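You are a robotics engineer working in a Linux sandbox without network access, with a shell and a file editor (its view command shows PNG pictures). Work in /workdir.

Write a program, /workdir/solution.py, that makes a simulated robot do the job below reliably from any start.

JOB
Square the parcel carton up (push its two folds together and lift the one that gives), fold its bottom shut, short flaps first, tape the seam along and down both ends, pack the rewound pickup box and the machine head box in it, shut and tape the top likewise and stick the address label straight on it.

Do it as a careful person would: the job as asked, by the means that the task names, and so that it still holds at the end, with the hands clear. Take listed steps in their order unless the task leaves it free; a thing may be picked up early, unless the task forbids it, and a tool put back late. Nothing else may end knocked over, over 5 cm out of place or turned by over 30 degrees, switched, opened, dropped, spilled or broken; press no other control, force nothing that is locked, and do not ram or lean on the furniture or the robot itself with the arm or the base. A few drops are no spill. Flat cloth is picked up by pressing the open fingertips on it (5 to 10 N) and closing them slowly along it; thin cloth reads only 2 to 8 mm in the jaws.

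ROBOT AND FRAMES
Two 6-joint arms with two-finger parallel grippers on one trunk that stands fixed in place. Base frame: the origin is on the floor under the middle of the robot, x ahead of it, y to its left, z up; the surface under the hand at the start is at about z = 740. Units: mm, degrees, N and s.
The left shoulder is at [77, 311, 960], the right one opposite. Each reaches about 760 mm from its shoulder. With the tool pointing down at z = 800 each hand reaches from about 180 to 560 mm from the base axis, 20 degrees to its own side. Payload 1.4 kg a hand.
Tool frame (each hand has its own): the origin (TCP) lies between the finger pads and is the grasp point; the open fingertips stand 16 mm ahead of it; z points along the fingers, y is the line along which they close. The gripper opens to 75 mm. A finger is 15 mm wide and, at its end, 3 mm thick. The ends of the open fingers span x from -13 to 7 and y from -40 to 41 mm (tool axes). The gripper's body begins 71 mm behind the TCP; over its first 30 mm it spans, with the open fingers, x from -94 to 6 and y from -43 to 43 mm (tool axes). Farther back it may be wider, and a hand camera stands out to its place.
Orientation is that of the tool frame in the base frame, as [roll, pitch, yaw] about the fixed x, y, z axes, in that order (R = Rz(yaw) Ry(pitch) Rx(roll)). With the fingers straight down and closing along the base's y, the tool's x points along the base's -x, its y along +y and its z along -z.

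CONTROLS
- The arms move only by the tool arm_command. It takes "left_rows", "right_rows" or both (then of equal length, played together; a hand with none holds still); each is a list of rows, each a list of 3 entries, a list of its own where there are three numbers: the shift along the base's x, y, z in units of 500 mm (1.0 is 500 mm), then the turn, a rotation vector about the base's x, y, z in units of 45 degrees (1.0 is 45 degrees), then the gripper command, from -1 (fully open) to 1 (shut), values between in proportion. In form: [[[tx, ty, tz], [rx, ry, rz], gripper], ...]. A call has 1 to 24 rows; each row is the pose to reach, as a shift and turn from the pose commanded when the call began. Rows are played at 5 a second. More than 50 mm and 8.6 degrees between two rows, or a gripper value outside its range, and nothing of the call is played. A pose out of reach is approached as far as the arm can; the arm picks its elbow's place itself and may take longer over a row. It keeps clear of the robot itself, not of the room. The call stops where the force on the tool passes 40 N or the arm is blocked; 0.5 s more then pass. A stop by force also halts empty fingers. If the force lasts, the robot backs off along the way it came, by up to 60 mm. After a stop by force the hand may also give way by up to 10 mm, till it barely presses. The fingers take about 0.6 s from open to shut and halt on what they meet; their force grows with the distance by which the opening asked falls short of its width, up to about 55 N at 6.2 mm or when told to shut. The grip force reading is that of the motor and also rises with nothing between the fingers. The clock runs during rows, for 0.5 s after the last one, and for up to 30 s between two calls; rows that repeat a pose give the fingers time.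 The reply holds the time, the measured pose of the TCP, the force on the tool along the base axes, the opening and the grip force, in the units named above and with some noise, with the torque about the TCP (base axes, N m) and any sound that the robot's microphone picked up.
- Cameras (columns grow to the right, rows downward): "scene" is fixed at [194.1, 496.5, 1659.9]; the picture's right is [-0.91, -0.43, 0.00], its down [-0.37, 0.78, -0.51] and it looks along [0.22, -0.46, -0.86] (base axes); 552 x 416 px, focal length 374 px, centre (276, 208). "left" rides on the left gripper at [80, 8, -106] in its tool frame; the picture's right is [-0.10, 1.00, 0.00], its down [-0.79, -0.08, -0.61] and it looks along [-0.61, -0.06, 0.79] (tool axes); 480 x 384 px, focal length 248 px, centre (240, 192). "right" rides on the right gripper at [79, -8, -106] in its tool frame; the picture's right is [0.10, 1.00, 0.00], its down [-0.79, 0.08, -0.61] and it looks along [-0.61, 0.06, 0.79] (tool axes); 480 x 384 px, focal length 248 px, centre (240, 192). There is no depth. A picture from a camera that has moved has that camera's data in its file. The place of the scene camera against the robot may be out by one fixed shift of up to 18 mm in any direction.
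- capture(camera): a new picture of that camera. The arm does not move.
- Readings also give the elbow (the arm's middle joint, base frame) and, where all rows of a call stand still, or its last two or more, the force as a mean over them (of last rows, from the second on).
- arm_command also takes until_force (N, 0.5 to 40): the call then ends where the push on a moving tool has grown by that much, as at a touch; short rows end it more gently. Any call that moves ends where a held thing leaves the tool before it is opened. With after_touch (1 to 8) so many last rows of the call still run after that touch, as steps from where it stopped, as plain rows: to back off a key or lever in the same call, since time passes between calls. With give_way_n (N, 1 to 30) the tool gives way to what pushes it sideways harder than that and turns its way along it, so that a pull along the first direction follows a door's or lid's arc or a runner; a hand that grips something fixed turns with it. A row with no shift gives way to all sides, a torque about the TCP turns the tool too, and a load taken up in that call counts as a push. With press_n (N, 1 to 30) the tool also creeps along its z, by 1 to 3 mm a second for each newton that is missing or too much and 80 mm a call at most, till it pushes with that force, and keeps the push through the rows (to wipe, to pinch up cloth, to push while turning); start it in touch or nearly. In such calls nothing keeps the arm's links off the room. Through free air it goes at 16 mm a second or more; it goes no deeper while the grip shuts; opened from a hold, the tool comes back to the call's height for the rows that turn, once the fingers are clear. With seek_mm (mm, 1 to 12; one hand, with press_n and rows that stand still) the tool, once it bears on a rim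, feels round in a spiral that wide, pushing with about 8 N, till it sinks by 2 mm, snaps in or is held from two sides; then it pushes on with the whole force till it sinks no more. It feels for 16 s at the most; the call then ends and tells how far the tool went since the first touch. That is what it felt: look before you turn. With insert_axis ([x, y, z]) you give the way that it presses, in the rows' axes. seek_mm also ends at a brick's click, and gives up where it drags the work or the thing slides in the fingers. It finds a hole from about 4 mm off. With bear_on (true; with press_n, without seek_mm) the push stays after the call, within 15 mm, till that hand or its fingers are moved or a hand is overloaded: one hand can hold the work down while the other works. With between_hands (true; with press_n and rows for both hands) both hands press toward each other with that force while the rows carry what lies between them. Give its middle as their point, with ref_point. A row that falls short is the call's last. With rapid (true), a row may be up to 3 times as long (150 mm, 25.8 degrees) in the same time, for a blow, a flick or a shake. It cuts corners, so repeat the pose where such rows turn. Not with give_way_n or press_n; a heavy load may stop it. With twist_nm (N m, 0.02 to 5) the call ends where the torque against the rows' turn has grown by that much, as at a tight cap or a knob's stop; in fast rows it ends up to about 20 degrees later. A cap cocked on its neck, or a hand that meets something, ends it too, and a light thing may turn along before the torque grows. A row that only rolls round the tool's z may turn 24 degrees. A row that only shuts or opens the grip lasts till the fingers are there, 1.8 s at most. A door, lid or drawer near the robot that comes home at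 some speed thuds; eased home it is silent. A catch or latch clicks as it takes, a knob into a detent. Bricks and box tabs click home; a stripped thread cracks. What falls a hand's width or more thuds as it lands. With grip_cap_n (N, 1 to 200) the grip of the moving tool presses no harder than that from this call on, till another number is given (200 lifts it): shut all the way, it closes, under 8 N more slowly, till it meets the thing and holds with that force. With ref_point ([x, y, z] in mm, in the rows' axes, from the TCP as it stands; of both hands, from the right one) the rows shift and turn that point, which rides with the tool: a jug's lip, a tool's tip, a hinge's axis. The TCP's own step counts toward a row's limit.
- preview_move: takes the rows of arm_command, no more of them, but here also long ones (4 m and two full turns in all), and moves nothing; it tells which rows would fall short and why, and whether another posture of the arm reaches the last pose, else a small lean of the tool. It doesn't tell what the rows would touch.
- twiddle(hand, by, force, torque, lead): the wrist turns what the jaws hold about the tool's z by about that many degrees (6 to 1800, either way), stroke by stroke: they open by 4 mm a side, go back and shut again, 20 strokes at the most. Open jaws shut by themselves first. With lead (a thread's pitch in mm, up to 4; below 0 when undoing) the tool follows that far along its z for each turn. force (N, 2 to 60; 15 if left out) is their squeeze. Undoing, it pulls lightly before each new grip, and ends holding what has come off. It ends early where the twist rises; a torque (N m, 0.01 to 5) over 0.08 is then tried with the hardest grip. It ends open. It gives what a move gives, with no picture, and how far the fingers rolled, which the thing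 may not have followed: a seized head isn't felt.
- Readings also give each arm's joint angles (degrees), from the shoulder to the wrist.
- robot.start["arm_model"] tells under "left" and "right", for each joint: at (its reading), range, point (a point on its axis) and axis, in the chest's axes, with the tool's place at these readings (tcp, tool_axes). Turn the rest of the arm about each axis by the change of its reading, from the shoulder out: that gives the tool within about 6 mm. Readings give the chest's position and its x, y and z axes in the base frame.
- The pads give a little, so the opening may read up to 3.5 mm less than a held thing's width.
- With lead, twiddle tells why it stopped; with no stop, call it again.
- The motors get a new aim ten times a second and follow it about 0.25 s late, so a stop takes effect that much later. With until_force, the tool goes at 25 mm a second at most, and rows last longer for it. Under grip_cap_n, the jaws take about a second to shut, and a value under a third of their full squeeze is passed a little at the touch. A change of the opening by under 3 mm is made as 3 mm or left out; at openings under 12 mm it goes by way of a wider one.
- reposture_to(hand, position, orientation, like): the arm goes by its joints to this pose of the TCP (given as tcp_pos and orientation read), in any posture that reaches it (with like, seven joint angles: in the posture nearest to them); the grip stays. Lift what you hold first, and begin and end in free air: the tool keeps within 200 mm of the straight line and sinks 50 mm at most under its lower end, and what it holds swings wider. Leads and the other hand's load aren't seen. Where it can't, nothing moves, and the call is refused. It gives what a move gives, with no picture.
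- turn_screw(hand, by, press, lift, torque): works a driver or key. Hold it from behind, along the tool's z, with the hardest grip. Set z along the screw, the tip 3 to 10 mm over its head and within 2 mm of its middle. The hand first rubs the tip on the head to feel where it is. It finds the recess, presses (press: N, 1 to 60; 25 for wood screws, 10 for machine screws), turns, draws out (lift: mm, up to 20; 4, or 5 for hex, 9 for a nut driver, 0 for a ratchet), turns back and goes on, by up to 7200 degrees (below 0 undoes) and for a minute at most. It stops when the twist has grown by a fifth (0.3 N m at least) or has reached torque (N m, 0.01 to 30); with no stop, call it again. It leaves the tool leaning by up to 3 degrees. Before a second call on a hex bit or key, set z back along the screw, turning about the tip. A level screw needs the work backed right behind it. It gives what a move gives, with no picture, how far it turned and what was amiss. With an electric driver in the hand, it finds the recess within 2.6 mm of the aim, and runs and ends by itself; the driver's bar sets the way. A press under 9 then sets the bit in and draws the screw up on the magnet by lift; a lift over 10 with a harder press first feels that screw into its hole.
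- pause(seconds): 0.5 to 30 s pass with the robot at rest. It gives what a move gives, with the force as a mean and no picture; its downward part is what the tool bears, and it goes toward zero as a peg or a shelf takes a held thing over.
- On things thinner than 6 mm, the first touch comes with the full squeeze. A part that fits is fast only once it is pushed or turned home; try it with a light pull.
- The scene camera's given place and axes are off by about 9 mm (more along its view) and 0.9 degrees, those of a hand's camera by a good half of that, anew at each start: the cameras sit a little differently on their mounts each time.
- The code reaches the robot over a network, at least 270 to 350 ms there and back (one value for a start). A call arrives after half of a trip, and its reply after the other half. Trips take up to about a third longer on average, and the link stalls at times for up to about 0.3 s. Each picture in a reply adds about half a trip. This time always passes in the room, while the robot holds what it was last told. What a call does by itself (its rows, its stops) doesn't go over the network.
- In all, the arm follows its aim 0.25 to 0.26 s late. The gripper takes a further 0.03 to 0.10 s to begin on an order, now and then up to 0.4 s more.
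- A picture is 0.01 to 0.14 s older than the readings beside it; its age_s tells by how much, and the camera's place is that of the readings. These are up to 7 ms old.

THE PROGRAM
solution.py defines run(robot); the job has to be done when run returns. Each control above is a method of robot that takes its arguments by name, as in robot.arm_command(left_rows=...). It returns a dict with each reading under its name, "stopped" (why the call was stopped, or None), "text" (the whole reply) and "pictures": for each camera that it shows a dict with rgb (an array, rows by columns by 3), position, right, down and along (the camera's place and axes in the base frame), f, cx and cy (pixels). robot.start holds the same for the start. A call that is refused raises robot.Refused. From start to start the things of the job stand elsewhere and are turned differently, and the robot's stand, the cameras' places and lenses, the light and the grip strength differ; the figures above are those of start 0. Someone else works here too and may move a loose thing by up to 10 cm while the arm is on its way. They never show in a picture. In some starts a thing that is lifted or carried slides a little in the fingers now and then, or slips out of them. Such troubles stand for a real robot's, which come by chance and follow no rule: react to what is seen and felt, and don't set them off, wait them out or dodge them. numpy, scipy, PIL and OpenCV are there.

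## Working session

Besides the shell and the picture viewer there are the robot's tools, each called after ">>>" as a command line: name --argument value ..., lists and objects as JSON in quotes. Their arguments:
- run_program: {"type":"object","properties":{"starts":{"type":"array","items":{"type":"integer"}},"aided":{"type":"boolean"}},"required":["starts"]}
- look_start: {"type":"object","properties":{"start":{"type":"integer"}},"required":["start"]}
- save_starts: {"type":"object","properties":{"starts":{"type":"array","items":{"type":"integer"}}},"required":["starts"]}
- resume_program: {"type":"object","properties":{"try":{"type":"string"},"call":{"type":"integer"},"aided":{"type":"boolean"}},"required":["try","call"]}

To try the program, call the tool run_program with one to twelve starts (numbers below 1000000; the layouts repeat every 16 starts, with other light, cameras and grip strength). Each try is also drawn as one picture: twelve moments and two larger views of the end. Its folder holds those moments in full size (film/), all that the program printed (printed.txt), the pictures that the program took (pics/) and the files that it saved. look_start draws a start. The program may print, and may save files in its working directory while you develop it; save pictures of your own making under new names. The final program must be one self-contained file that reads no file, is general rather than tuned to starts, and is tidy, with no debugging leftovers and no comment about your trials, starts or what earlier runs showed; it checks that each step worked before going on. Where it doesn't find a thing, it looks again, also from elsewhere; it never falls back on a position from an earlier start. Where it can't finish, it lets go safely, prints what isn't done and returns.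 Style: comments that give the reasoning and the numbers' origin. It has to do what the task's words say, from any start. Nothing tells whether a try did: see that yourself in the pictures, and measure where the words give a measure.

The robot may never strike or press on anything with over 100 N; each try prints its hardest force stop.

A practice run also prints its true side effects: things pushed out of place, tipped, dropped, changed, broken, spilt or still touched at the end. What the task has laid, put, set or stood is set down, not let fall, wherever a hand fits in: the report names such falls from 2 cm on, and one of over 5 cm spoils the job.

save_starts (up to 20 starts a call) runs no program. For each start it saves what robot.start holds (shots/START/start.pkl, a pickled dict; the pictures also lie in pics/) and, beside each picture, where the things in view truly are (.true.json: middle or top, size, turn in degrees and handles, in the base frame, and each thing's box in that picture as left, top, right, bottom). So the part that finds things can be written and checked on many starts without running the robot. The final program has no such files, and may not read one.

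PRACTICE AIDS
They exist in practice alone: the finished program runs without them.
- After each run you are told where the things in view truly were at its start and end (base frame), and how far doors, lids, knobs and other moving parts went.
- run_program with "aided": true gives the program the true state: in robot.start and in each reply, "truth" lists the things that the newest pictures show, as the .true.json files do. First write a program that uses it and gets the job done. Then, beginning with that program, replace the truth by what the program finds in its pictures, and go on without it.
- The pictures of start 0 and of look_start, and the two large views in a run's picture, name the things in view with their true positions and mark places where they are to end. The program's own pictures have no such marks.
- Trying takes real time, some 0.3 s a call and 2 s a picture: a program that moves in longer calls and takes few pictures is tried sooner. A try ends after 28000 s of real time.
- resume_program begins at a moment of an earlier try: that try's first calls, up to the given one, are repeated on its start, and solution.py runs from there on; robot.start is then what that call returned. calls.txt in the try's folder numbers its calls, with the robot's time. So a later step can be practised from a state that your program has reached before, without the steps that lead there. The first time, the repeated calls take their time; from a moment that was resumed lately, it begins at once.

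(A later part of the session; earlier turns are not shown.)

```bash
cd /workdir && sed -n 1,560p job.py
```

```text
from watch import *


# ---------------------------------------------------------------- grips and ways

def handle_grip(lean, along, turn):
    """The hand in the gun's frame, its jaws across the handle."""
    return Pose(V(along, 34.5, 0), exp(-Y * lean) @ DOWN @ Rz(turn))


CARRYING, TAPING = [handle_grip(lean, -212, 0) for lean in (10, 20, 30)], handle_grip(22, -195, 180)


def box_grip(lean, roll, along, turn, aslant=0):
    """The hand in the frame of a box's top, its jaws across the box."""
    return Pose(heading(turn) * along - Z * 5, exp(X * aslant) @ tool(turn, lean, roll))


# Grips with which the hand, seen from above, is short enough for the carton.
PACKING_GRIPS = [(*grip, turn) for grip in [(16, 180, 0), (30, 0, 15), (38, 0, 22), (45, 0, 28)] for turn in (0, 180)]


def taping(carton, along, up, tilt):
    """The gun with its roller on the seam's line, its handle rising by tilt toward where it goes."""
    t = carton.R[:, 0]
    return Pose(carton.top(along, 0, up), frame(cross(Z, t), -t * cos(tilt) - Z * sin(tilt)))


def at_tip(point, R, force=0 * Z, opening=0, tip=TIP):
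    """The way that brings this point of the tool to a place, where it exerts a force."""
    return Way(point - R @ tip, R, opening, wrench(force, R @ tip))


def backed(way, by, opening=None):
    """The same way, drawn back along the fingers."""
    return Way(way.p - way.R[:, 2] * by, way.R, way.opening if opening is None else opening, FREE)


def raised(way, by, opening=None):
    return Way(way.p + Z * by, way.R, way.opening if opening is None else opening, FREE)


def fold_rise(flat, angle):
    """How far the right fold has swung when the walls stand at this angle; flat, they stand at 2 degrees."""
    return (flat.R[:, 0] * (cos(angle) - 1) + Z * max(sin(angle) - sin(2), 0)) * 150


def fold_way(flat, hand, option, fold, angle, newtons=0, down=0):
    """A fingertip at a fold of the lying carton. The left hand is shut, and leans away from the
    rising wall; the right one has the fold between its fingers."""
    (tilt, skew, _), side = option, 1 if hand == 'left' else -1
    if hand == 'left':
        tilt, opening = np.interp(angle, (45, 90), (tilt, 44)), 0
    else:
        fold, opening = fold + fold_rise(flat, angle), np.interp(angle, (12, 60), (18, 32))
    inward = flat.R[:, 0] * side
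    R = tool(azimuth(inward), tilt, -90 * side) @ exp(Y * skew)
    return at_tip(fold, R, inward * newtons - Z * down, opening, V(0, -opening / 2 * np.sign(R[2, 1]), 16))


def fold_path(flat, hand, angle, *option):
    """The left fingertip is set down 22 mm off its fold, and the right one brings the carton to it."""
    stations = [(-135, angle), (-135, 70), (-135, 100)] if hand == 'left' else [(288, angle), (241, 45), (241, 90), (241, 135)]
    return [fold_way(flat, hand, option, flat.p + flat.R @ V(x, option[2], 5), angle) for x, angle in stations]


def fold_cost(hand, tilt, skew, off):
    return abs(tilt - (24 if hand == 'left' else 32)) / 2 + abs(skew) / 1.5 + abs(off) / 15


def pushed(flat, point, by, tip):
    """Where a push leaves the flat carton. Off its middle the inner fingertip alone bears, and turns it;
    the friction is taken to act 115 mm from the middle."""
    middle, R = flat.p + flat.R[:, 0] * 75, flat.R
    for _ in range(4):
        r, u = R @ tip, by / 4
        v = (115 ** 2 * u + r * (r @ u)) / (115 ** 2 + r @ r)
        middle, R = middle + v, Rz(np.degrees(cross(r, v)[2]) / 115 ** 2) @ R
    return Pose(middle - R[:, 0] * 75, R)


SLIPPED, STIFF = 'a fingertip has slipped over its fold', 'the carton has not opened'


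class Job(Watcher):
    # ------------------------------------------------------------ squaring up

    def best_pushes(self, *skip):
        """The pushes, two at the most, that bring the flat carton to where its folds are easiest to get at."""
        boxes, origin = self.room('carton', 'board', *skip), Pose(0 * Z, np.eye(3))
        options = grid((16, 24, 32), (-14, 0, 14), (-30, 0))
        paths = {hand: [fold_path(origin, hand, 2, *option) for option in options] for hand in HANDS}
        costs = {hand: np.array([fold_cost(hand, *option) / 2 for option in options]) for hand in HANDS}
        outline = np.array(grid(np.linspace(-113, 263, 9), np.linspace(-ON_FLAPS, ON_FLAPS, 7), (5,)))

        def gap(flat):
            return clearance(flat.p + outline @ flat.R.T, 0, self.room('carton', *skip), 0)

        def ease(flat):
            merits = []
            for hand in HANDS:
                placed = [[Way(*within(flat, way), way.opening) for way in path] for path in paths[hand]]
                merits.append((np.minimum(self.rate(hand, placed, boxes, self.things['board']), 16) - costs[hand]).max())
            # It must stay on the table, and far enough out to be taken by its near flap later.
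            cramped = max(self.edge + 110 - (flat.p + flat.R[:, 0] * 75)[0], 0) / 2 + max(410 - flat.p[0], 0) / 5
            return min(merits) + sum(merits) / 5 - cramped - max(min(gap(self.flat), 25) - gap(flat), 0)

        def pushes(flat):
            for way, half, length in (-Y, ON_FLAPS, 130), (Y, ON_FLAPS, 130), (X, 188, 60):
                for off in -length, 0, length:
                    edge = -way * half + np.cross(Z, way) * off
                    point, tip = flat.p + flat.R @ (X * 75 + edge), (edge - np.cross(Z, way) * np.sign(off) * 37) * (off != 0)
                    if self.push_plan(point, flat.R @ way * 70, rated=True) > 5:
                        yield from ((point, flat.R @ way * by, tip) for by in (40, 75, 110))

        def tried(before, flat):
            after = [(before + [push], pushed(flat, *push)) for push in pushes(flat)]
            return [(ease(flat) - sum(2.5 + np.linalg.norm(push[1]) / 60 for push in plan), plan, flat) for plan, flat in after]

        plans = [(ease(self.flat), [], self.flat)]
        if plans[0][0] < 15:
            firsts = sorted(tried([], self.flat), key=lambda plan: -plan[0])
            plans += firsts + [plan for _, *first in firsts[:5] for plan in tried(*first)]
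        return max(plans, key=lambda plan: plan[0])

    def push_plan(self, edge, by, rated=False):
        """Ways that set both open fingertips behind an edge and push it along."""
        out, low = -unit(by), edge[2] < TABLE + 10

        def pushing(tilt, roll):
            return [at_tip(edge + out * gap + Z * up, tool(azimuth(out), tilt, roll), -Z * newtons * low, 75)
                    for gap, up, newtons in [(28, 40, 0), (28, 4, 0), (26, 0, 2), (by @ out, 0, 1), (20 + by @ out, 40, 0)]]

        # The fin must not be what meets the edge.
        options = grid(range(0, 41, 8), (0,)) + grid(range(0 if low else -32, 41, 8)[:6 if low else 1], (180,))
        around = self.room('carton', 'board'), self.things['board']
        if rated:
            return self.rate('right', [pushing(*option)[1:4:2] for option in options], *around).max()
        return pushing(*self.plan('right', pushing, options, *around, lambda tilt, roll: abs(tilt - 8) / 8))

    def push(self, edge, by):
        ways = self.push_plan(edge, by)
        self.go('right', ways[0])
        self.confirm('carton')
        self.move('right', *ways, step=12)

    def square_up(self):
        # The right fingertip has to meet the flat carton's upper layer, which is 3.5 mm thick.
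        above = 10
        for _ in range(7):
            for _ in range(3 * (self.angle < 12)):
                plan = self.best_pushes()[1]
                if not plan:
                    break
                self.push(*plan[0][:2])
                self.flat = pushed(self.flat, *plan[0])
                self.find_flat()
            try:
                self.push_open(above)
            except Trouble as trouble:
                self.note(f'closing trouble {trouble}')
                above += {SLIPPED: -1.2, STIFF: 1.4}.get(str(trouble), 0)
                for hand in HANDS:
                    self.move(hand, Way(self.pose(hand)[0], push=FREE))
                    self.move(hand, backed(raised(self.want[hand], 25), 25), step=15)
            self.stretch = .06
            self.find_flat()
            if self.angle > 78:
                self.carton = tipped(self.flat.p + self.flat.R[:, 1] * ON_FLAPS, azimuth(-self.flat.R[:, 0]), 0,
                                     ON_FLAPS, cos(self.angle))
                return
        raise Trouble('the carton is not squared up')

    def push_open(self, above):
        """Pushes the folds together and lifts the right one, which gives."""
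        right, first = self.flat.R[:, 0], self.angle
        inward, option, fold = {'left': right, 'right': -right}, {}, {}
        for hand in HANDS:
            def pushing(*option):
                return fold_path(self.flat, hand, first, *option)

            option[hand] = self.plan(hand, pushing, grid(range(12, 41, 4), range(-18, 19, 6), (-30, -15, 0, 15)),
                                     self.room('carton', 'board'), self.things['board'], functools.partial(fold_cost, hand))
            way = pushing(*option[hand])[0]
            fold[hand] = way.p - fold_way(self.flat, hand, option[hand], 0 * Z, first).p
            self.go(hand, raised(way, 45))
        self.confirm('carton')

        def both(*stages, step=8):
            """Stages: the walls' angle, the push, and how hard the right hand bears down."""
            self.move_both(*[[fold_way(self.flat, h, option[h], fold[h], angle, newtons, down if h == 'right' else 4)
                              for angle, newtons, down in stages] for h in HANDS], step=step)

        def tips():
            ends = {h: self.pose(h)[0] + self.pose(h)[1] @ V(0, -self.want[h].opening / 2 * np.sign(self.want[h].R[2, 1]), 16)
                    for h in HANDS}
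            return {'left': ends['left'], 'right': ends['right'] - fold_rise(self.flat, first)}

        def width():
            return np.linalg.norm(tips()['right'] - tips()['left'])

        def level():
            fold['right'][2] += .7 * (height - tips()['right'][2])

        # The left fingertip stands on the table, against the lower layer. The right one has to meet the
        # upper layer, 9 to 12 mm up: only so has the push a lever, of 5 mm, on the creases.
        flat = first < 12
        both((first, 0, 0))
        for h in HANDS:
            fold[h][2] = TABLE - 2
        both((first, 0, 4 * flat))
        self.note(f'closing {tips()["left"][2]:.0f} {tips()["right"][2]:.0f}')
        fold = tips()
        height = fold['right'][2] = fold['right'][2] + flat * (above - 3 * sin(option['right'][0]))
        both((first, 0, 0), (first, 0, 0))
        # A push made before both tips touch would swing the right one up over the card.
        for step in 14, 12, 10, 8, 8, 8, 8, 8, 8:
            before = width()
            level()
            fold['right'] += inward['right'] * step
            both((first, 0, 0), step=4)
            if before - width() < step / 2 and width() < 395:
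                break
        self.note(f'closing {width():.0f} {tips()["right"][2] - height:.1f}')
        self.stretch = .1
        for newtons in (4, 8, 13, 17, 20) if flat else (3,):
            if newtons < 10:
                level()
            for h, tip in tips().items():
                fold[h] += inward[h] * ((tip - fold[h]) @ inward[h] + 2 * (newtons < 15))
            both((first, newtons, 0), (first, newtons, 0))
            self.note(f'closing {newtons} {width():.0f} {tips()["right"][2] - height:.1f}')
            # The arms give by about a millimetre for each newton.
            if flat and (width() < 338 - newtons or tips()['right'][2] > height + 6.5):
                raise Trouble(SLIPPED)
        if flat:
            before = width()
            for angles in (3, 6, 10), (14, 18), (22, 26):
                both(*[(angle, newtons, -1) for angle in angles])
                self.note(f'closing lift {before - width():.0f}')
                if before - width() > 7:
                    break
            else:
                raise Trouble(STIFF)
        both(*[(angle, newtons, 0) for angle, newtons in [(34, 9), (44, 5), (58, 4), (72, 3), (84, 3)] if angle > first])
        self.note('opened')

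        # The creases spring back by 47 degrees, so the walls are bent on to their stop at 135. The left hand
        # has to make way for that; the right one bears down, so that the table holds the carton.
        both((92, 3, 4), (102, 2.5, 10))
        self.note('upright')
        self.move('left', Way(push=FREE))
        away = self.want['left'].p + unit((BASE['left'] - self.want['left'].p) * V(1, 1, 0)) * 70 - right * 40 + Z * 130
        self.move('left', backed(self.want['left'], 25), Way(away), step=25)
        self.move('right', *[fold_way(self.flat, 'right', option['right'], fold['right'], *stage)
                             for stage in [(110, 1.5, 10), (120, 1, 9), (128, 1, 8), (137, 1, 10), (137, 1, 10)]], step=7)
        self.note('overbent')
        last = [fold_way(self.flat, 'right', option['right'], fold['right'], angle) for angle in (125, 105, 85)]
        self.move('right', *[raised(way, up) for way, up in zip(last, (5, 12, 25))], raised(last[-1], 60), step=12)
        self.flat, self.angle = Pose(self.flat.p - right * 10, self.flat.R), 87
        self.things['carton'] = grown(tube(self.flat, self.angle), 15)

    # ------------------------------------------------------------ turning the carton

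    def stand_up(self):
        """Lifts the lying carton by its upper flap and stands it on the work spot, that flap's end up."""
        shape, forward = self.carton[2:], heading(self.seam - 90)
        # With its flaps open below, it hangs less steeply than it is held, and lands beyond the aim.
        goal = self.spot - forward * (HALF[1] + CARD / 2 + self.carton.foot - ON_BOTTOM)

        def standing_up(along, skew, sign, raised_by, bent, tilts=(0, 25, 50, 70, 90)):
            edge, az = self.carton.at(0, HALF[1] + CARD / 2, -self.carton.foot), azimuth(self.carton.R[:, 0])
            ways = []
            for tilt in tilts:
                k = np.clip((tilt - 8) / 56, 0, 1)
                lift = np.interp(tilt, (0, 20, 64, 74), (0, 15, 15, 0))
                carton = tipped(edge + (goal - edge) * k + Z * lift, az + (self.seam - az) * k, tilt, *shape)
                ways.append(carton.pinch('far', np.interp(tilt, (0, 70), (-raised_by, bent)), along, skew, sign))
            return ways

        def stand(*option):
            ways = standing_up(*option)
            level = Way(self.carton.pinch('far', -5, *option[:3]).p, ways[0].R, 75, FREE)
            return [backed(level, 55), level, *ways, ways[-1]._replace(p=ways[-1].p + forward * 15 + Z * 25)]

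        def cost(along, skew, sign, raised_by, bent):
            return abs(along) / 8 + abs(skew) / 15 + raised_by / 5 + bent / 3

        options = grid((-25, 0, 25), range(-45, 46, 15), (1, -1), (20, 32, 44), (0, 8, 16))
        touched = [[self.carton.flap_box('far', 0)]] * 2 + [[]] * 6
< truncated lines 291-298 >
...arton.R[:, 2] * 45)
            self.find_carton()
            touched = [[self.carton.flap_box('far', 0)]] * 2 + [[]] * 6
        option = self.plan('right', stand, options, self.room('carton'), touched, cost)
        self.go('right', stand(*option)[0])
        self.confirm('carton')
        before, level, first = stand(*option)[:3]
        self.move('right', before, level, first._replace(opening=75), step=12)
        self.pinch('right')
        self.note('pinched')
        self.load['right'] = 2.0, V(0, 0, 0)
        self.move('right', *standing_up(*option, tilts=range(5, 71, 5)), step=15)
        self.note('hanging')
        self.load['right'] = 0.0, V(0, 0, 0)
        self.move('right', *standing_up(*option, tilts=(74, 78, 82)), step=8)
        # Where the hanging edge has landed isn't known: go on forward and down till the hand sinks no more.
        lowest = standing_up(*option)[-1].p[2]
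        for _ in range(14):
            height, way = self.pose('right')[0][2], self.want['right']
            p = way.p + forward * 13
            p[2] = max(p[2] - 12, height - 15)
            self.move('right', Way(p), step=6)
            self.note('landing')
            if height - self.pose('right')[0][2] < 3 and height < lowest + 28:
                break
        self.move('right', Way(self.pose('right')[0] - forward * 10))
        # Folding the short flaps will turn it back by some degrees.
        goal = self.on_spot()._replace(R=Rz(self.seam + 3)).pinch('far', option[4], *option[:3])
        self.drag(goal._replace(p=goal.p - forward * 15))
        self.flaps, self.pinched = dict.fromkeys(SIDES, 0), {'far'}

    def pinch(self, hand):
        """Shuts the jaws on a flap; the pads give, so its 3.5 mm read as about 2."""
        self.grip(hand, 0)
        if not .9 < self.opening(hand) < 9:
            raise Trouble(f'the {hand} hand has missed the flap')

    def on_spot(self):
        return self.carton._replace(c=self.spot + Z * self.carton.foot, R=Rz(self.seam))

    def drag(self, goal):
        """Slides the carton by the pinched flap, lifted a little so that it can't tip, and lets go."""
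        here = self.want['right']
        goal = Way(V(*goal.p[:2], here.p[2]), goal.R, 0, FREE)
        lift = wrench(Z * 1.5 + unit(goal.p - here.p) * .7)
        self.move('right', *[raised(way, 6)._replace(push=lift) for way in (here, goal)], goal, goal, step=10, turn=3)
        self.note('dragged')
        self.grip('right', 50)
        self.move('right', raised(self.want['right'], 25), backed(raised(self.want['right'], 25), 25), step=20)
        self.carton = self.on_spot()
        self.things['carton'] = [self.carton.block()]

    def bring_to_spot(self, degrees=9):
        """Puts the open carton right if it stands too far off for the arms."""
        def dragging(side, skew, sign):
            ways = [carton.pinch(side, self.flaps[side], 0, skew, sign) for carton in (self.carton, self.on_spot())]
            return [raised(ways[0], 45, 60), *ways, raised(ways[1], 45, 60)]

        for _ in range(2):
            off = self.carton.c - self.on_spot().c
            if np.linalg.norm(off) < 28 and abs(azimuth(self.carton.R[:, 0]) - azimuth(BASE['left'] - self.carton.c) - 1) < degrees:
                return
            option = self.plan('right', dragging, grid(('near', 'far'), range(-45, 46, 15), (1, -1)), self.room('carton'),
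                               cost=lambda side, skew, sign: abs(skew) / 15)
            self.go('right', dragging(*option)[0])
            self.confirm('carton')
            self.move('right', dragging(*option)[1]._replace(opening=60), step=15)
            self.pinch('right')
            self.drag(dragging(*option)[2])
            self.pinched.add(option[0])
            self.find_carton()

    def swing(self, az):
        """Turns the carton to the right on the table: pushed at its left end, it pivots on the right one."""
        carton = self.carton
        turn, pivot = az - azimuth(carton.R[:, 0]), carton.top(-105, 0)
        contact = carton.top(92, HALF[1] + CARD / 2 + 3, -22) - pivot

        def swinging(skew, tilt, roll):
            return [at_tip(pivot + Rz(angle) @ contact, tool(az - 80 + skew, tilt, roll))
                    for angle in np.linspace(7, turn, 5)]

        option = self.plan('right', swinging, grid((-30, 0, 30), (20, 30, 40), (-90, 0, 90)), self.room('carton'),
                           [[carton.block(CARD)]] + [[]] * 4, lambda skew, tilt, roll: abs(skew) / 10 + abs(tilt - 30) / 5)
        ways = swinging(*option)
        self.go('right', raised(ways[0], 40))
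        self.move('right', *ways, step=9)
        self.move('right', backed(ways[-2], 10), raised(ways[-2], 50), step=20)
        self.carton = carton._replace(c=pivot + Rz(turn) @ (carton.c - pivot), R=Rz(az))
        self.things['carton'] = grown([self.carton.block(CARD)], 10)

    def roll_over(self):
        """Lays the carton on its far wall. It hangs from two pads on its end walls, near the upper
        near edge, and turns between them by its own weight. Only the pads grip on card, not the
        fingers' backs, so each hand is open and bears with the inner edge of its lower fingertip."""
        carton = self.carton
        az, pivot = azimuth(carton.R[:, 0]), V(0, HALF[1] + CARD / 2 - 22, ON_BOTTOM - 1 - 36)
        last_az, start = 102, carton.at(*pivot)
        edge = self.spot - heading(last_az - 90) * 70
        arm = carton.R.T @ (start - carton.at(0, -HALF[1] - CARD / 2, -ON_FLAPS))

        def landing(angle):
            return edge + Rz(last_az) @ exp(X * angle) @ arm

        high = TABLE + np.linalg.norm(arm) + 18
        stations = [(start, az), (start + Z * 25, az), (V(*start[:2], high) + heading(az - 90) * 30, az),
                    (V(*landing(52)[:2], high), last_az), *[(landing(a), last_az) for a in (62, 72, 81, 90)]]

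        def pad(hand, option, station, gap=0, newtons=0, lift=0):
            (swing, roll), (p, az) = option, station
            out = heading(az) * (1 if hand == 'left' else -1)
            R = exp(heading(az) * swing) @ tool(azimuth(-out), 48, roll)
            return at_tip(p + out * (HALF[0] + CARD / 2 + gap), R, Z * lift - out * newtons, 75,
                          V(0, 37.5 * np.sign(R[:, 1] @ out), 16))

        grips = {}
        for hand in HANDS:
            def rolling(*option):
                return [pad(hand, option, stations[0], 25), *[pad(hand, option, s) for s in stations[::2]],
                        pad(hand, option, stations[-1], 25)]

            grips[hand] = self.plan(hand, rolling, grid(range(-50, 21, 10), (90, -90)), self.room('carton'),
                                    cost=lambda swing, roll: abs(swing + 15) / 10)
            self.go(hand, pad(hand, grips[hand], stations[0], 25))
        self.confirm('carton')

        def both(*stages, step=10):
            self.move_both(*[[pad(h, grips[h], *stage) for stage in stages] for h in HANDS], step=step, turn=3)

        both((stations[0], 0, 0), (stations[0], 0, 7), step=7)
        self.note('squeezed')
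        both(*[(s, 0, 7, 1.3) for s in stations[1:3]], step=7)
        self.note('lifted')
        both((stations[3], 0, 7, 1.3))
        self.note('carried')
        both(*[(s, 0, 7, .5) for s in stations[4:]], ((stations[-1][0] - Z * 5, last_az), 0, 7), step=8)
        self.note('laid')
        both((stations[-1], 0, 0), (stations[-1], 25, 0), ((stations[-1][0] + Z * 40, last_az), 35, 0), step=15)
        self.carton = tipped(edge + heading(last_az - 90) * (ON_FLAPS + ON_BOTTOM), last_az, 0, ON_BOTTOM,
                             -carton.skew)
        self.things['carton'] = [self.carton.block()]

    # ------------------------------------------------------------ folding shut

    def card(self, *skip):
        """The standing carton's walls and flaps."""
        return self.carton.walls() + [self.carton.flap_box(side, angle)
                                      for side, angle in self.flaps.items() if side not in skip]

    def bending(self, side, angle, along, skew, sign, moment):
        """Turns a long flap in a pinch, with the crease's moment (N m), and holds the carton down by its hinge."""
        way, (hinge, F) = self.carton.pinch(side, angle, along, skew, sign), self.carton.flap(side, 0)
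        force = -Z * 3 if angle > 0 else -Z * 7 + F[:, 1] * moment / .16
        return way._replace(push=wrench(force, hinge + self.carton.R[:, 0] * along * .8 - way.p)
                            + np.r_[0, 0, 0, F[:, 0] * moment])

    def flare(self, side):
        """A long flap that leans in by 2.5 degrees stops the short ones dead, so one that has been
        pinched is bent outward. It springs back to about a third."""
        def flaring(*option):
            ways = [self.carton.pinch(side, angle, *option) for angle in (0, -26, -10)]
            return [backed(ways[0], 50, 50), *ways, backed(ways[-1], 50, 45)]

        hand = 'left' if side == 'far' else 'right'
        options = grid((75,), range(-75, -29, 15), (1, -1)) if side == 'far' else grid((0, -50), range(-45, 46, 15), (1, -1))
        self.things['carton'] = self.card()
        option = self.plan(hand, flaring, options, self.room('carton') + self.arm(OTHER[hand]), self.card(side))
        self.go(hand, flaring(*option)[0])
        self.confirm('carton')
        self.move(hand, *[way._replace(opening=50) for way in flaring(*option)[:2]], step=15)
        self.pinch(hand)
        self.move(hand, *[self.bending(side, angle, *option, moment) for angle, moment in
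                          [(0, 0), (-10, -.2), (-18, -.24), (-26, -.26)]], step=8, turn=4)
        self.note('flared')
        self.move(hand, self.bending(side, -10, *option, 0), turn=6)
        self.let_go(hand)
        self.flaps[side] = -8
        self.things['carton'] = self.card()

    def fold_far(self):
        """Pushes the far flap shut with the left fingertip while the right hand holds the carton. The tip
        slides on card, so it pushes along the flap's normal, and never gets far ahead of the flap."""
        carton, first = self.carton, self.flaps['far']
        hinge, inward = carton.flap('far', 0)[0], carton.R[:, 1]

        def way(option, angle, newtons=0):
            az, tilt, roll, rise = option
            R = tool(azimuth(inward) + az, tilt * (1 - rise * np.clip(angle / 90, 0, 1)), roll)
            return at_tip(hinge + carton.flap('far', angle)[1] @ V(0, 3, 60) + carton.R[:, 0] * 60, R,
                          -carton.flap('far', max(angle - 10, 0))[1][:, 1] * newtons)

        angles = np.linspace(first - 24, 90, 5)

        def folding(*option):
            return [way(option, angle) for angle in angles]

        options = grid(range(-90, 91, 15), (30, 40, 50, 60), range(-150, 181, 30), (0, .3, .6))
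        touched = [self.card('far') + [carton.flap_box('far', max(angle, first))] for angle in angles]
        option = self.plan('left', folding, options, self.room('carton') + self.arm('right'), touched,
                           lambda *option: np.linalg.norm(log(way(option, 90).R @ self.straddle(0, 0, 18).R.T)) / 20)
        self.things['carton'] = self.card()
        self.go('left', way(option, first - 24))
        self.against('left', [way(option, first - 8), way(option, first + 4, 3), way(option, first + 14, 5)])
        newtons, angle = 5, first
        while newtons < 10:
            tip = self.pose('left')[0] + self.pose('left')[1] @ TIP - hinge - self.error('right')[0] * V(1, 1, 0)
            before, angle = angle, np.degrees(np.arctan2(tip @ inward, tip[2])) + 3
            self.note(f'closing far {angle:.0f} {newtons}')
            if angle > 76:
                break
            newtons += angle < before + 7
            self.against('left', [way(option, min(angle + 20, 90), newtons)], step=6)
        else:
            raise Trouble('the far flap does not fold')
        self.against('left', [way(option, 90, 6)], step=6)
        self.flaps['far'] = 90
        self.note('folded far')

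    def flap_way(self, side, option, angle, tilt, by_tip, force=0 * Z):
        """The right hand on a flap: with its tip on the face, or with the sloping back of its fingers on the edge."""
        extra, yaw, lean, off = option
        (hinge, F), inward = self.carton.flap(side, angle), -self.carton.R @ SIDES[side]
        R = exp(inward * lean) @ tool(azimuth(inward) + yaw, tilt + extra)
        point, radius = (V(0, 0, 16), by_tip) if by_tip else (V(-26, 0, -11), FLAP)
        return at_tip(hinge + F @ V(off, 2, radius), R, inward * force[0] + Z * force[2], tip=point)

    def fold_short(self, side):
        """A level push on a flap slides or shears the open carton, and a fingertip slips on a steep one.
        So the back of the fingers bears down on the flap's edge, which also holds the carton to the table,
        and then rolls onto its tip. Bent on to 124 degrees, the flap stays at 68."""
        # Angle of the flap, tilt of the hand, the tip's distance from the hinge; level and downward force.
        stages = [(0, -14, 0, 0, 0), (5, -14, 0, 2, 5.5), (15, -14, 0, 1.4, 5.3), (28, -18, 0, .7, 5),
                  (45, -27, 0, .3, 4.5), (62, -36, 0, 0, 4.5), (80, -38, 0, 0, 5.5), (88, -34, 46, 0, 5.5),
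                  (98, -26, 52, 0, 5.5), (110, -16, 57, -.3, 5.2), (124, -8, 60, -.6, 5)]

        def ways(option, stages):
            return [self.flap_way(side, option, *stage[:3], V(stage[3], 0, -stage[4])) for stage in stages]

        def folding(*option):
            return [raised(ways(option, stages[:1])[0], 25), *ways(option, stages[::2])]

        options = grid((-6, 0, 6), (-24, -12, 0, 12), range(-30, 31, 6), range(-30, 31, 10))
        option = self.plan('right', folding, options, self.room('carton') + self.arm('left'),
                           [self.carton.flap_box(other, self.flaps[other]) for other in ('near', 'far')],
                           lambda extra, yaw, lean, off: abs(extra) / 3 + abs(yaw) / 8 + abs(lean) / 10 + abs(off) / 15)
        self.things['carton'] = self.card()
        self.go('right', folding(*option)[0])
        self.confirm('carton')
        rest = [stage for stage in stages if stage[0] >= self.flaps[side] - 12]
        first = ways(option, rest)[0]._replace(push=FREE)
        self.move('right', raised(first, 25), first, *ways(option, rest[:-4]), step=7, turn=4)
        self.note('folding 80')
        self.move('right', *ways(option, rest[-4:]), step=7, turn=4)
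        self.note('folded ' + side)
        back = ways(option, [(106, -8, 60, 0, 0), (90, -8, 60, 0, 0)])
        self.move('right', *back, raised(back[-1], 70), step=15)
        self.flaps[side] = 65
        self.things['carton'] = self.card()

    def fold_near(self):
        """Like a short flap, with a crease half as long again. The far flap ends the first go at 60 degrees."""
        by_edge = [(0, -8, 0, 0, 0), (5, -8, 0, 4, 8), (15, -8, 0, 3.2, 8), (28, -10, 0, 2, 7.5), (44, -14, 0, 1.3, 6),
                   (60, -18, 0, .8, 5.5)]
```

```bash
cd /workdir && sed -n 560,1080p job.py
```

```text
                   (60, -18, 0, .8, 5.5)]
        by_tip = [(28, 14, 64, 0, 0), (40, 14, 64, 1.6, 1.6), (54, 16, 63, 2.2, 3.4), (70, 20, 61, 1.5, 4.6),
                  (90, 26, 58, .3, 6)]

        def ways(option, stages):
            return [self.flap_way('near', option, *stage[:3], V(stage[3], 0, -stage[4])) for stage in stages]

        def folding(*option):
            return [raised(ways(option, by_edge[:1])[0], 25), *ways(option, by_edge[1::2] + by_tip[::2])]

        options = grid((0, 6, 12), (-15, 0, 15), range(-30, 31, 6), range(-80, 11, 10))
        left = self.arm('left', self.want['left'], self.straddle(0), self.straddle(0, 0, 18))
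        option = self.plan('right', folding, options, self.room('carton') + left,
                           [self.carton.flap_box('far', self.flaps['far'])],
                           lambda extra, yaw, lean, off: extra / 3 + abs(yaw) / 8 + abs(lean) / 6 + abs(off + 30) / 15)
        self.things['carton'] = self.card()
        self.go('right', folding(*option)[0])
        self.against('right', ways(option, by_edge), step=7)
        self.note('folding 60')
        start = ways(option, by_tip)[0]
        self.against('right', [raised(self.want['right'], 8), raised(self.want['right'], 45), raised(start, 25), start], step=15)
        self.note('folding 28')
        self.against('right', ways(option, by_tip[:3]), step=6)
        self.note('folding 54')
        self.against('right', ways(option, by_tip[3:]), step=6)
        self.flaps['near'] = 90
        self.note('folded near')

    def let_go(self, hand):
        self.move(hand, Way(push=FREE))
        self.grip(hand, 45)
        self.move(hand, backed(self.want[hand], 60), step=15)

    def shut(self):
        """Folds the long flaps over the short ones; ends with the left hand across the seam."""
        # The carton slides at 1 N, so the left hand holds it by the far flap's corner.
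        def corner(skew, sign):
            ways = [self.carton.pinch('far', angle, 88, skew, sign) for angle in (self.flaps['far'], 45)]
            return [backed(ways[0], 55, 50), *ways]

        option = self.plan('left', corner, grid((-55, -65, -75), (1, -1)), self.room('carton'),
                           [self.carton.flap_box('near', 0)], lambda skew, sign: abs(skew + 65) / 5)
        self.go('left', corner(*option)[0])
        self.confirm('carton')
        carton, t = self.carton, self.carton.R[:, 0]
        self.move('left', *[way._replace(opening=50) for way in corner(*option)[:2]], step=15)
        self.pinch('left')
        self.move('left', Way(push=wrench(-Z * 3)))
        self.note('corner')

        # A long flap jams on short ones that stand up. The finger's fin is long enough to hold
        # both down, till the far flap has come over them.
        def fin(yaw, lean, off, up, newtons=0):
            along = Rz(yaw) @ t
            R = exp(-along * lean) @ tool(azimuth(along), 42, 180)
            p = carton.at(0, off, HALF[2] - 2 + up) + along * 57 - R @ V(-7, 0, 16)
            return Way(p, R, 0, wrench(-Z * newtons, R @ V(-50, 0, -22)))

        def flattening(*option):
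            return [fin(*option, up) for up in (75, 40, -4)]

        touched = [carton.flap_box('near', 0), carton.flap_box('far', 40)]
        fins = self.plan('right', flattening, grid(range(-24, 13, 6), range(0, 31, 5), range(-8, 25, 4)),
                         self.room('carton') + self.arm('left'), touched, lambda yaw, lean, off: abs(yaw) / 8 + lean / 8)
        self.go('right', fin(*fins, 75))
        self.move('right', fin(*fins, 40), fin(*fins, -4, 4), step=10)
        self.note('flattened')

        def turned(angle, moment):
            return self.bending('far', angle, 88, *option, moment)

        self.move('left', *[turned(angle, .22) for angle in (10, 20, 32, 42)], step=8, turn=4)
        self.move('right', fin(*fins[:2], fins[2] + 5, 20), fin(*fins[:2], fins[2] + 10, 75), step=15)
        self.move('left', turned(45, .25), turn=4)
        self.flaps.update(left=86, right=86, far=45)
        self.note('latched')

        self.fold_near()
        press = self.want['right']
        self.move_both([turned(45, 0)._replace(push=FREE), turned(25, 0)._replace(push=FREE)],
                       [press._replace(push=wrench(-Z * 11, press.R @ TIP))], turn=5)
        self.flaps['far'] = 25
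        self.let_go('left')
        self.fold_far()

        # A finger that slid over the seam would catch on the near flap's edge, so it comes down from above.
        self.move_both([self.straddle(6, 0, 18, opening) for opening in (0, 14, 22, 30, 38, 44, 50, 50)]
                       + [self.straddle(7), self.straddle(16)], [self.want['right']], step=4, turn=5)
        self.move('right', Way(push=FREE))
        self.move('right', backed(raised(self.want['right'], 30), 40), step=20)
        self.things['carton'], self.seam_held = [carton.block(CARD)], False
        self.note('shut')

    # ------------------------------------------------------------ the tape gun

    def gun_way(self, gun, force=0 * Z):
        hand = within(gun, self.hold)
        return Way(*hand, 0, wrench(force, gun.p - hand.p))

    def held_gun(self):
        return within(Pose(*self.pose('right')), inverse(self.hold))

    def take_gun(self, grip):
        self.go('right', backed(Way(*within(self.gun, grip), 60), 60))
        self.confirm('gun')
        self.move('right', backed(Way(*within(self.gun, grip), 60), -3), step=15)
        self.grip('right', 0)
        hold = within(inverse(self.gun), Pose(*self.pose('right')))
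        self.hold = Pose(V(hold.p[0], grip.p[1], hold.p[2]), grip.R)
        self.load['right'] = GUN_WEIGHT, (GUN_MIDDLE - self.hold.p) @ self.hold.R
        self.carries['right'] = (GUN_BALLS[:, :3] - self.hold.p) @ self.hold.R, GUN_BALLS[:, 3]
        del self.things['gun']
        self.shift('right', Z * 35, step=10)
        self.note('gun taken')

    def put_gun(self, gun):
        way = self.gun_way(gun)
        self.go('right', raised(way, 35))
        self.move('right', raised(way, 8), raised(way, -2), step=7)
        self.load['right'], self.carries['right'] = (0.0, 0 * Z), None
        self.move('right', way, way)
        self.grip('right', 60)
        self.move('right', backed(way, 65, 60), step=20)
        self.gun = gun
        self.things['gun'] = gun_boxes(gun)
        self.note('gun put')

    def turn_gun(self):
        """The wrist can hold the gun to the seam only with the camera toward its nose, and can't
        take it like that as it lies. So the gun is first turned to lie across the arm."""
        home = self.gun_home = self.gun
        self.carrying = next((grip for grip in CARRYING if ik('right', *within(home, grip))[1] > 16), CARRYING[-1])
        handle = within(home, self.carrying).p
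        flat = self.best_pushes('gun')[2]
        spare = [Box(self.spot, Rz(self.seam), (227, 157, 400)),
                 Box(flat.p + flat.R @ V(243, 0, 0), flat.R, (80, 200, 400))]

        def laid(dx, dy, yaw):
            return Pose(handle + V(dx, dy, 0) - Rz(yaw) @ self.carrying.p, Rz(yaw))

        def turning(*option):
            return [Way(*within(laid(*option), grip), 60) for grip in (self.carrying, TAPING)]

        def cost(dx, dy, yaw):
            gun = laid(dx, dy, yaw)
            balls = gun.p + GUN_BALLS[:, :3] @ gun.R.T
            return (np.hypot(dx, dy) / 40 + max(20 - clearance(balls, GUN_BALLS[:, 3], self.room('gun'), 0), 0) * 2
                    + max(80 - clearance(balls, GUN_BALLS[:, 3], spare, 0), 0)
                    + max(self.edge + 15 - balls[0, 0], 0))

        options = grid(range(-100, 61, 20), range(-220, 61, 20), range(-20, 91, 10))
        self.gun_rest = laid(*self.plan('right', turning, options, self.room('gun'), cost=cost))
        self.take_gun(self.carrying)
        self.put_gun(self.gun_rest)

    def straddle(self, newtons, up=0, lean=0, opening=50):
        """The left hand, open, on both long flaps; when it leans, on the far one alone."""
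        R = exp(self.carton.R[:, 0] * lean) @ tool(azimuth(-self.carton.R[:, 0]), 42)
        tip = V(0, -opening / 2 * np.sign(R[:, 1] @ self.carton.R[:, 1]), 16)
        way = at_tip(self.carton.top(60, -21, up), R, -Z * newtons, opening, tip)
        return way if lean else way._replace(push=wrench(-Z * newtons, R @ TIP))

    def tape(self):
        """Lays strips till one has gone on in one piece from end to end."""
        for _ in range(3):
            self.stretch = .1
            try:
                return self.lay_strip()
            except Trouble as trouble:
                self.note(f'closing trouble {trouble}')
                if self.carries['right'] is None:
                    raise
                # Drawn well away, the tape tears off.
                gun = self.held_gun()
                along = (gun.p - self.carton.c) @ self.carton.R[:, 0]
                away = self.carton.R[:, 0] * np.sign(along) * 30 * (abs(along) > 105)
                self.move('right', Way(self.pose('right')[0] + away, push=FREE), step=15)
                if self.seam_held:
                    self.move('left', Way(push=FREE))
                    self.move('left', raised(self.want['left'], 30), step=15)
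                    self.park('left', self.carton.c)
                self.shift('right', Z * (self.carton.top(0, 0, 90) - gun.p)[2], step=20)
                if self.seam_held:
                    self.go('right', self.gun_way(taping(self.carton, -170, 40, 80)))
                    self.find_carton('left')
                    self.go('left', self.straddle(0, 35))
                    self.move('left', self.straddle(0), self.straddle(16), step=10)
            finally:
                self.stretch = .06
        raise Trouble('the seam is not taped')

    def lay_strip(self):
        """Up the right end, along the seam and down the left end, while the left hand holds the carton.
        The tape sticks under 5 N, and tears if the roller skips some 30 mm."""
        self.confirm('carton')
        carton, t = self.carton, self.carton.R[:, 0]
        side, end = cross(Z, t), HALF[0] + CARD / 2 + ROLLER
        aim = V(0, 0, 0)

        def at(along, up, tilt, force=0 * Z):
            gun = taping(carton, along, up, tilt)
            return self.gun_way(Pose(gun.p + aim, gun.R), force)

        def place():
            return (self.held_gun().p - aim - carton.top(0, 0)) @ carton.R

        def roll(*ways, astray=32):
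            stopped = self.against('right', ways)
            self.note('roll', place(), self.roller_offset(False), self.exerted('right', -self.hold.p @ self.hold.R) @ carton.R)
            wanted = within(Pose(*self.want['right'][:2]), inverse(self.hold)).p
            if stopped or np.linalg.norm(self.held_gun().p - wanted) > astray or np.linalg.norm(aim) > 50:
                raise Trouble('the roller has left the seam')

        self.go('right', at(-end - 30, -55, 80))
        aim -= side * (self.roller_offset()[1] - place()[1])
        self.sounds = []
        roll(at(-end - 15, -55, 80))
        roll(at(-end, -55, 80), at(-end, -55, 80, t * 6.5))
        wall = t * (place()[0] + end)
        aim += wall
        roll(at(-end, -38, 80, t * 6.5 + Z), at(-end, -18, 80, t * 6.5 + Z))
        if not self.heard('rip'):
            raise Trouble('the tape does not stick')
        # The roller may bear down only once it is over the corner.
        roll(at(-end, -8, 79, t * 5 + Z), at(-end, 3, 78, t * 3 + Z))
        while place()[0] < -end + 11:
            roll(at(-end + 6, ROLLER + 2, 76, t * 2), at(-end + 12, ROLLER + 1, 75, t * 1.5))
            aim += (t + Z) * 3 * (place()[0] < -end + 11)
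        roll(at(-end + 15, ROLLER, 74, t - Z * 2), at(-end + 15, ROLLER, 74, t - Z * 6))
        aim += Z * (place()[2] - ROLLER) - wall * .7
        roll(at(-75, ROLLER, 72, t - Z * 5.5), at(-40, ROLLER, 70, t - Z * 5.5))
        if not self.heard('rip'):
            raise Trouble('the tape does not stick')
        aim -= side * (self.roller_offset()[1] - place()[1])

        # The tape now holds the flaps, and the left hand makes way: it holds the carton down beside the seam.
        self.seam_held = True
        ahead = [at(along, up, tilt, force) for along, up, tilt, force in
                 [(-40, ROLLER, 70, -Z * 5), (20, ROLLER, 60, -Z * 5), (70, ROLLER, 48, -Z * 5), (100, ROLLER, 42, -Z * 4),
                  (end + 6, ROLLER, 41, t - Z * 4), (end, -55, 37, -t * 6), (end + 30, -58, 70, 0 * Z)]]
        guns = [box for way in ahead for box in gun_boxes(within(Pose(*way[:2]), inverse(self.hold)))]

        def pressing(along, off, az, tilt, roll):
            return [at_tip(carton.top(along, -off, up), tool(az, tilt, roll), -Z * 16 * (not up)) for up in (30, 0)]

        options = grid((0, 25, 50), (58,), range(-135, -59, 15), (35, 45, 55, 65), range(-120, 61, 30))
        option = self.plan('left', pressing, options, self.room('carton') + guns + grown(self.arm('right', *ahead), 8),
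                           [carton.block(CARD)], lambda along, off, az, tilt, roll: along / 8 + tilt / 20, then=ahead)
        above, press = pressing(*option)
        self.move('left', Way(push=FREE))
        self.move('left', raised(self.want['left'], 30), step=15)
        self.go('left', above)
        self.move('left', press._replace(push=FREE), press, step=10)
        self.note('held down')

        roll(*[at(along, ROLLER, tilt, t - Z * 5.5) for along, tilt in [(0, 64), (40, 55), (75, 47)]])
        roll(at(90, ROLLER, 43, t - Z * 4))
        # The far corner is felt for: there the roller drops, on an arc about the wrist. Pressed to
        # the wall before it touches, it would swing back up on that arc.
        aim += Z * (place()[2] - ROLLER)
        for along in np.arange(97, end + 30, 6):
            roll(*[at(along, ROLLER, 41, t - Z * 4)] * 2, astray=55)
            if place()[2] < ROLLER - 6:
                break
        aim += t * (along - 2 - (end - ROLLER))
        roll(at(end + 10, -13, 39), at(end - 2, -13, 38))
        for newtons in 1.5, 3, 6:
            roll(at(end - 2 * (newtons < 2), -13, 37, -t * newtons))
            aim += t * (place()[0] - end) - Z * max(place()[2] + 13, 0)
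        roll(at(end, -28, 37, -t * 6 - Z), at(end, -42, 37, -t * 6 - Z))
        torn = self.heard('snap')
        # Raising the handle brings the blade down on the tape.
        for tilt in 37, 46, 53, 60, 68:
            roll(at(end, -52, tilt, -t * 6))
            if self.heard('snap'):
                break
        roll(at(end, -52, tilt), at(end + 40, -52, tilt))
        if torn:
            raise Trouble('the tape has torn')
        self.move('left', Way(push=FREE))
        self.move('left', above, step=15)
        self.park('left', carton.c)
        self.move('right', at(end + 40, 60, tilt), at(0, 80, 75), step=25)
        self.note('taped')

    # ------------------------------------------------------------ packing

    def take_box(self, hand, name, grip):
        self.go(hand, self.taking(hand, self.goods[name], grip)[0])
        self.confirm(name)
        self.move(hand, *self.taking(hand, self.goods[name], grip)[:2], step=12)
        self.grip(hand, GOODS[name][1] - 8)
        self.hold = hold = box_grip(*grip[:4])  # a box that is taken aslant comes straight in the jaws
        corners = np.array(grid((-.5, .5), (-.5, .5), (-1, 0))) * GOODS[name]
        self.carries[hand] = (corners - hold.p) @ hold.R, np.zeros(8)
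        self.load[hand] = BOX_WEIGHT, (corners.mean(0) - hold.p) @ hold.R
        del self.things[name]
        self.move(hand, Way(self.taking(hand, self.goods[name], grip)[2].p), step=15)
        self.note('box taken')

    def put_box(self, hand, name, course, opening):
        ways = [Way(*within(box, self.hold), self.want[hand].opening, FREE) for box in course]
        way, box = ways[-1], course[-1]
        self.go(hand, ways[0])
        self.move(hand, *ways[:-1], raised(way, 20), step=18)
        self.move(hand, raised(way, -4), step=6)
        self.load[hand], self.carries[hand] = (0.0, 0 * Z), None
        self.move(hand, raised(way, -4), raised(way, -4))
        self.note('box down')
        self.grip(hand, opening)
        self.move(hand, raised(way, 30, opening), step=10)
        self.move(hand, *[w._replace(opening=opening) for w in ways[-2::-1]], step=20)
        self.goods[name] = box
        self.things[name] = [box_of(name, box)]
        self.note('box put')

    def taking(self, hand, box, grip):
        """Over the box, at it, and lifted. Upward the reach gets shorter, so the hand draws in a little."""
        way = Way(*within(box, box_grip(*grip)), 75)
        inward = unit((BASE[hand] - way.p) * V(1, 1, 0))
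        return [backed(way, 36), way, way._replace(p=way.p + Z * 28 + inward * 4)]

    def rate_taking(self, name, hand, grip, places=None):
        paths = [self.taking(hand, box, grip) for box in places or [self.goods[name]]]
        return np.minimum(self.rate(hand, paths, self.room(name, 'board'), self.things['board']), 20)

    def pack(self, name, off):
        """The two boxes go in side by side. The hand, 194 mm long with its camera, must keep between
        the short flaps; it may lean toward the middle, off the long wall."""
        carton, size = self.carton, GOODS[name]
        self.things['carton'] = self.card()
        boxes, turns = self.room('carton', *GOODS), grid((0, 180), range(-20, 9, 4))

        def course(lean, roll, along, turn, end, tip):
            grip = box_grip(lean, roll, along, turn)
            P, radii = hand_points('right', 60)
            x = (grip.p + P @ grip.R.T)[:, 0]
            middle = (max(size[0] / 2, (x + radii).max()) + min(-size[0] / 2, (x - radii).min())) / 2
            return [Pose(carton.at(-middle * cos(end), off * k, size[2] + CARD + 5 - HALF[2] + up),
                         carton.R @ exp(X * tip * k) @ Rz(end))
                    for up, k in [(184, .3), (125, .45), (62, 1), (0, 1)]]

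        def packing(*option):
            return [Way(*within(box, box_grip(*option[:4])), 60) for box in course(*option)]

        def ease(hand, grip):
            return max((self.rate_taking(name, hand, (*grip, aslant))[0] - abs(aslant) / 3, aslant)
                       for aslant in (0, -10, 10))

        room = {(hand, grip): self.rate(hand, [packing(*grip, *turn) for turn in turns], boxes, self.card()).max()
                for hand, grip in grid(HANDS, PACKING_GRIPS)}
        packers = [packer for packer in room if room[packer] > min(max(room.values()), 6) - 3]
        if max(ease(*packer)[0] for packer in packers) < 9:
            self.bring_near(name, packers)
        hand, grip = max(packers, key=lambda packer: min(ease(*packer)[0], 15) + room[packer] - packer[1][0] / 10)
        option = self.plan(hand, packing, [(*grip, *turn) for turn in turns], boxes, self.card())
        score, aslant = ease(hand, grip)
        self.planned(hand, ease, (aslant,), score)
        self.park(OTHER[hand], carton.c, self.goods[name].p,
                  ways=packing(*option)[:1] + self.taking(hand, self.goods[name], grip))
        self.take_box(hand, name, (*grip, aslant))
        self.put_box(hand, name, course(*option), size[1] + 10)

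    def bring_near(self, name, packers):
        """Sets a box down, on the table or the board, where one of these hands and grips can take it."""
        size, board = GOODS[name], self.things['board'][0]
        places = np.random.default_rng(0).uniform((self.edge + 25, -220, 0), (680, 400, 360), (5000, 3))
        axes = Rotation.from_euler('z', places[:, 2:], degrees=True).as_matrix()

        def corners(scale):
            outline = np.array(grid((-.5, 0, .5), (-.5, .5), (0,))) * size * (*scale, 0)
            return (places * V(1, 1, 0) + Z * (TABLE + 6))[:, None] + outline @ np.swapaxes(axes, 1, 2)

        on_board = box_distance(corners((.6, .9)), board).max(1) < 0
        outside = corners((1.15, 1.8)) + Z * 14 * on_board[:, None, None]
        free = (clearance(outside, 0, self.room(name), 0) > 5) & (corners((.6, 1))[..., 0].min(1) > self.edge)
        places = [Pose(V(x, y, TABLE + size[2] + board.size[2] * up), R)
                  for (x, y, _), R, up in zip(places[free], axes[free], on_board[free])]
        then = np.max([self.rate_taking(name, *packer, places) for packer in packers], 0)
        good = np.flatnonzero(then > then.max() - 8)
        places, then = [places[i] for i in good], then[good]

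        def first(hand, grip):
            lean, _, along, _, aslant = grip
            return self.rate_taking(name, hand, grip)[0], abs(lean) / 12 + abs(along) / 10 + abs(aslant) / 3

        def best_place(hand, grip):
            score, cost = first(hand, grip)
            there = np.minimum(then, self.rate_taking(name, hand, grip[:4], places))
            merit = (min(score, there.max()) + there - cost
                     - [np.linalg.norm(box.p - self.goods[name].p) / 150 for box in places])
            return merit.max(), min(score, there[merit.argmax()]), merit.argmax(), hand, grip

        options = grid(HANDS, grid((-15, 0, 15, 28, 40, 50), (0,), (0, -25), (0, 180), (0, -12, 12)))
        options.sort(key=lambda option: -np.subtract(*first(*option)))
        _, score, place, hand, grip = max(best_place(*option) for option in options[:8])
        place = places[place]
        self.planned(hand, best_place, (*place.p, azimuth(place.R[:, 0]), *grip), score)
        self.park(OTHER[hand], self.goods[name].p, place.p, ways=self.taking(hand, place, grip))
        self.take_box(hand, name, grip)
        self.put_box(hand, name, [Pose(place.p + Z * 28, place.R), place], 75)

    # ------------------------------------------------------------ the label

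    def stick_label(self):
        """Peels the label off by the end that overhangs the feeder's lip, and lays it on a long flap."""
        def grip(skew, tilt, roll, back=0):
            """In the label's frame, x toward the feeder. The lip lies 20 mm from the free end."""
            tip = V(-43 - 6.5 * abs(sin(skew)), -np.clip(skew / 60, -1, 1) * 20, 0) - heading(skew) * back
            return Pose(*at_tip(tip, tool(skew, tilt, roll))[:2])

        def target(along, flap, turn):
            return Pose(self.carton.top(along, flap * 28), self.carton.R @ Rz(turn))

        def labelling(*option):
            take = Way(*within(self.label, grip(*option[:3])), 30)
            lay = Way(*within(target(*option[3:]), grip(*option[:3])), 30)
            return [Way(*within(self.label, grip(*option[:3], 45)), 30), take, raised(take, 70),
                    raised(lay, 70), raised(lay, 18)]

        def best_hand():
            scores = {hand: self.rate(hand, [labelling(*o) for o in options], self.room('carton'),
                                      self.things['carton']).max() for hand in HANDS}
            return max((min(scores[hand], 10), hand == 'left', hand) for hand in HANDS)

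        # Coming from the side, the finger's straight edge has to face the feeder.
        options = [o for o in grid(range(-105, 106, 15), (45, 58, 70), (90, -90), (-40, 0, 40), (1, -1), (0, 180))
                   if o[0] * o[2] <= 0]
        for _ in range(3):
            if best_hand()[0] > 6:
                break
            self.swing(azimuth(self.carton.R[:, 0]) - 25)
            self.find_carton()
        carton, hand = self.carton, best_hand()[2]
        boxes, near = self.room('carton'), self.things['carton']
        option = self.plan(hand, labelling, options, boxes, near,
                           lambda skew, tilt, roll, along, *_: abs(skew) / 30 + (70 - tilt) / 6 + abs(along) / 15)
        self.park(OTHER[hand], carton.c, self.label.p, ways=labelling(*option)[2:4])
        self.go(hand, labelling(*option)[0])
        self.confirm('label')
        self.move(hand, *labelling(*option)[:2], step=10)
        self.note('at label')
        self.grip(hand, 0)
        away = -self.label.R[:, 0]
        self.shift(hand, away * 30 + Z * 45, step=6)
        self.shift(hand, away * 30 + Z * 50, step=15)
        self.note('peeled')
        hold = grip(*option[:3])
        corners = np.array(grid((-57, 57), (-38, 38), (0,))) - np.outer([0, 0, 1, 1], Z * 65)
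        self.carries[hand] = (corners - hold.p) @ hold.R, np.zeros(4)
        goal = target(*option[3:])
        lay, back = Way(*within(goal, hold), 0, FREE), -goal.R[:, 0]
        self.go(hand, raised(lay, 85)._replace(p=lay.p + Z * 85 - back * 15))
        self.note('over')
        self.move(hand, Way(lay.p + Z * 55 - back * 15), Way(lay.p + Z * 25 - back * 4), Way(lay.p + Z * 8), step=6)
        self.note('laid')
        self.carries[hand] = None
        self.grip(hand, 14)
        self.shift(hand, -lay.R[:, 2] * V(1, 1, 0) * 30, step=6)
        self.shift(hand, Z * 60, step=20)
        self.note('released')

        def dabbing(az, tilt, roll):
            return [at_tip(goal.p + goal.R @ V(x, y, up), tool(az, tilt, roll), -Z * 6 * (not up))
                    for x, y in [(40, 0), (0, 0), (-42, 0), (-42, 24), (-42, -24)] for up in (12, 0, 12)]

        option = self.plan(hand, dabbing, grid(range(-180, 180, 30), (15, 30, 45), (-90, 0, 90)),
                           boxes + self.arm(OTHER[hand]), near,
                           lambda az, tilt, roll: tilt / 10)
        self.go(hand, raised(dabbing(*option)[0], 20))
        self.move(hand, *dabbing(*option), step=12)
        self.shift(hand, Z * 50)
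        self.note('labelled')

    # ------------------------------------------------------------ the whole job

    def choose_spot(self):
        """Both arms work best on a carton near the robot, its seam about toward the left shoulder.
        It must stand on the table, clear of the board, with room for the gun at its left end."""
        def seam(x, y):
            return azimuth(BASE['left'] - V(x, y, 0)) + 1

        def cost(x, y):
            outline = V(x, y, TABLE + 10) + np.array(grid((-114, 0, 114), (-79, 0, 79), (0,))) @ Rz(seam(x, y)).T
            nose = V(x, y, TABLE + 40) + heading(seam(x, y)) * 150
            tight = (max(32 - clearance(outline, 0, self.things['board'], 0), 0)
                     + max(55 - clearance(np.vstack([nose, outline]), 0, self.things['feeder'], 0), 0))
            return np.hypot(x - 157, y) + 10 * tight

        x, y = min(grid(max(self.edge + 92, 360) + V(0, 15, 30), range(-300, -119, 10)), key=lambda o: cost(*o))
        self.spot, self.seam = V(x, y, TABLE), seam(x, y)

    def steps(self):
        def return_gun():
            self.take_gun(self.carrying)
            self.put_gun(self.gun_home)

        def put_gun():
            self.put_gun(self.gun_rest)

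        def flare():
            for side in sorted(self.pinched):
                self.flare(side)
                self.pinched.remove(side)
            self.find_carton()

        def short(n):
            return [(f'flare{n}', flare), (f'left{n}', lambda: self.fold_short('left')), (f'findl{n}', self.find_carton),
                    (f'right{n}', lambda: self.fold_short('right')), (f'findr{n}', self.find_carton),
                    (f'placer{n}', lambda: self.bring_to_spot(4.5))]

        pickup, heads = GOODS
        return [('survey', self.survey), ('spot', self.choose_spot), ('turn gun', self.turn_gun),
                ('square', self.square_up), ('stand1', self.stand_up),
                ('find2', self.find_carton), ('place1', self.bring_to_spot), *short(1), ('shut1', self.shut), ('take1', lambda: self.take_gun(TAPING)), ('tape1', self.tape), ('gun1', put_gun),
                ('find3', self.find_carton), ('swing', lambda: self.swing(98)), ('find3b', self.find_carton),
                ('roll', self.roll_over), ('find4', self.find_carton),
                ('stand2', self.stand_up), ('find5', self.find_carton), ('place2', self.bring_to_spot),
                ('pack1', lambda: self.pack(heads, -30)), ('pack2', lambda: self.pack(pickup, 23)),
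                ('find6', self.find_carton), *short(2), ('shut2', self.shut), ('take2', lambda: self.take_gun(TAPING)), ('tape2', self.tape), ('gun2', put_gun),
                ('gun3', return_gun), ('find7', self.find_carton), ('label', self.stick_label)]
```

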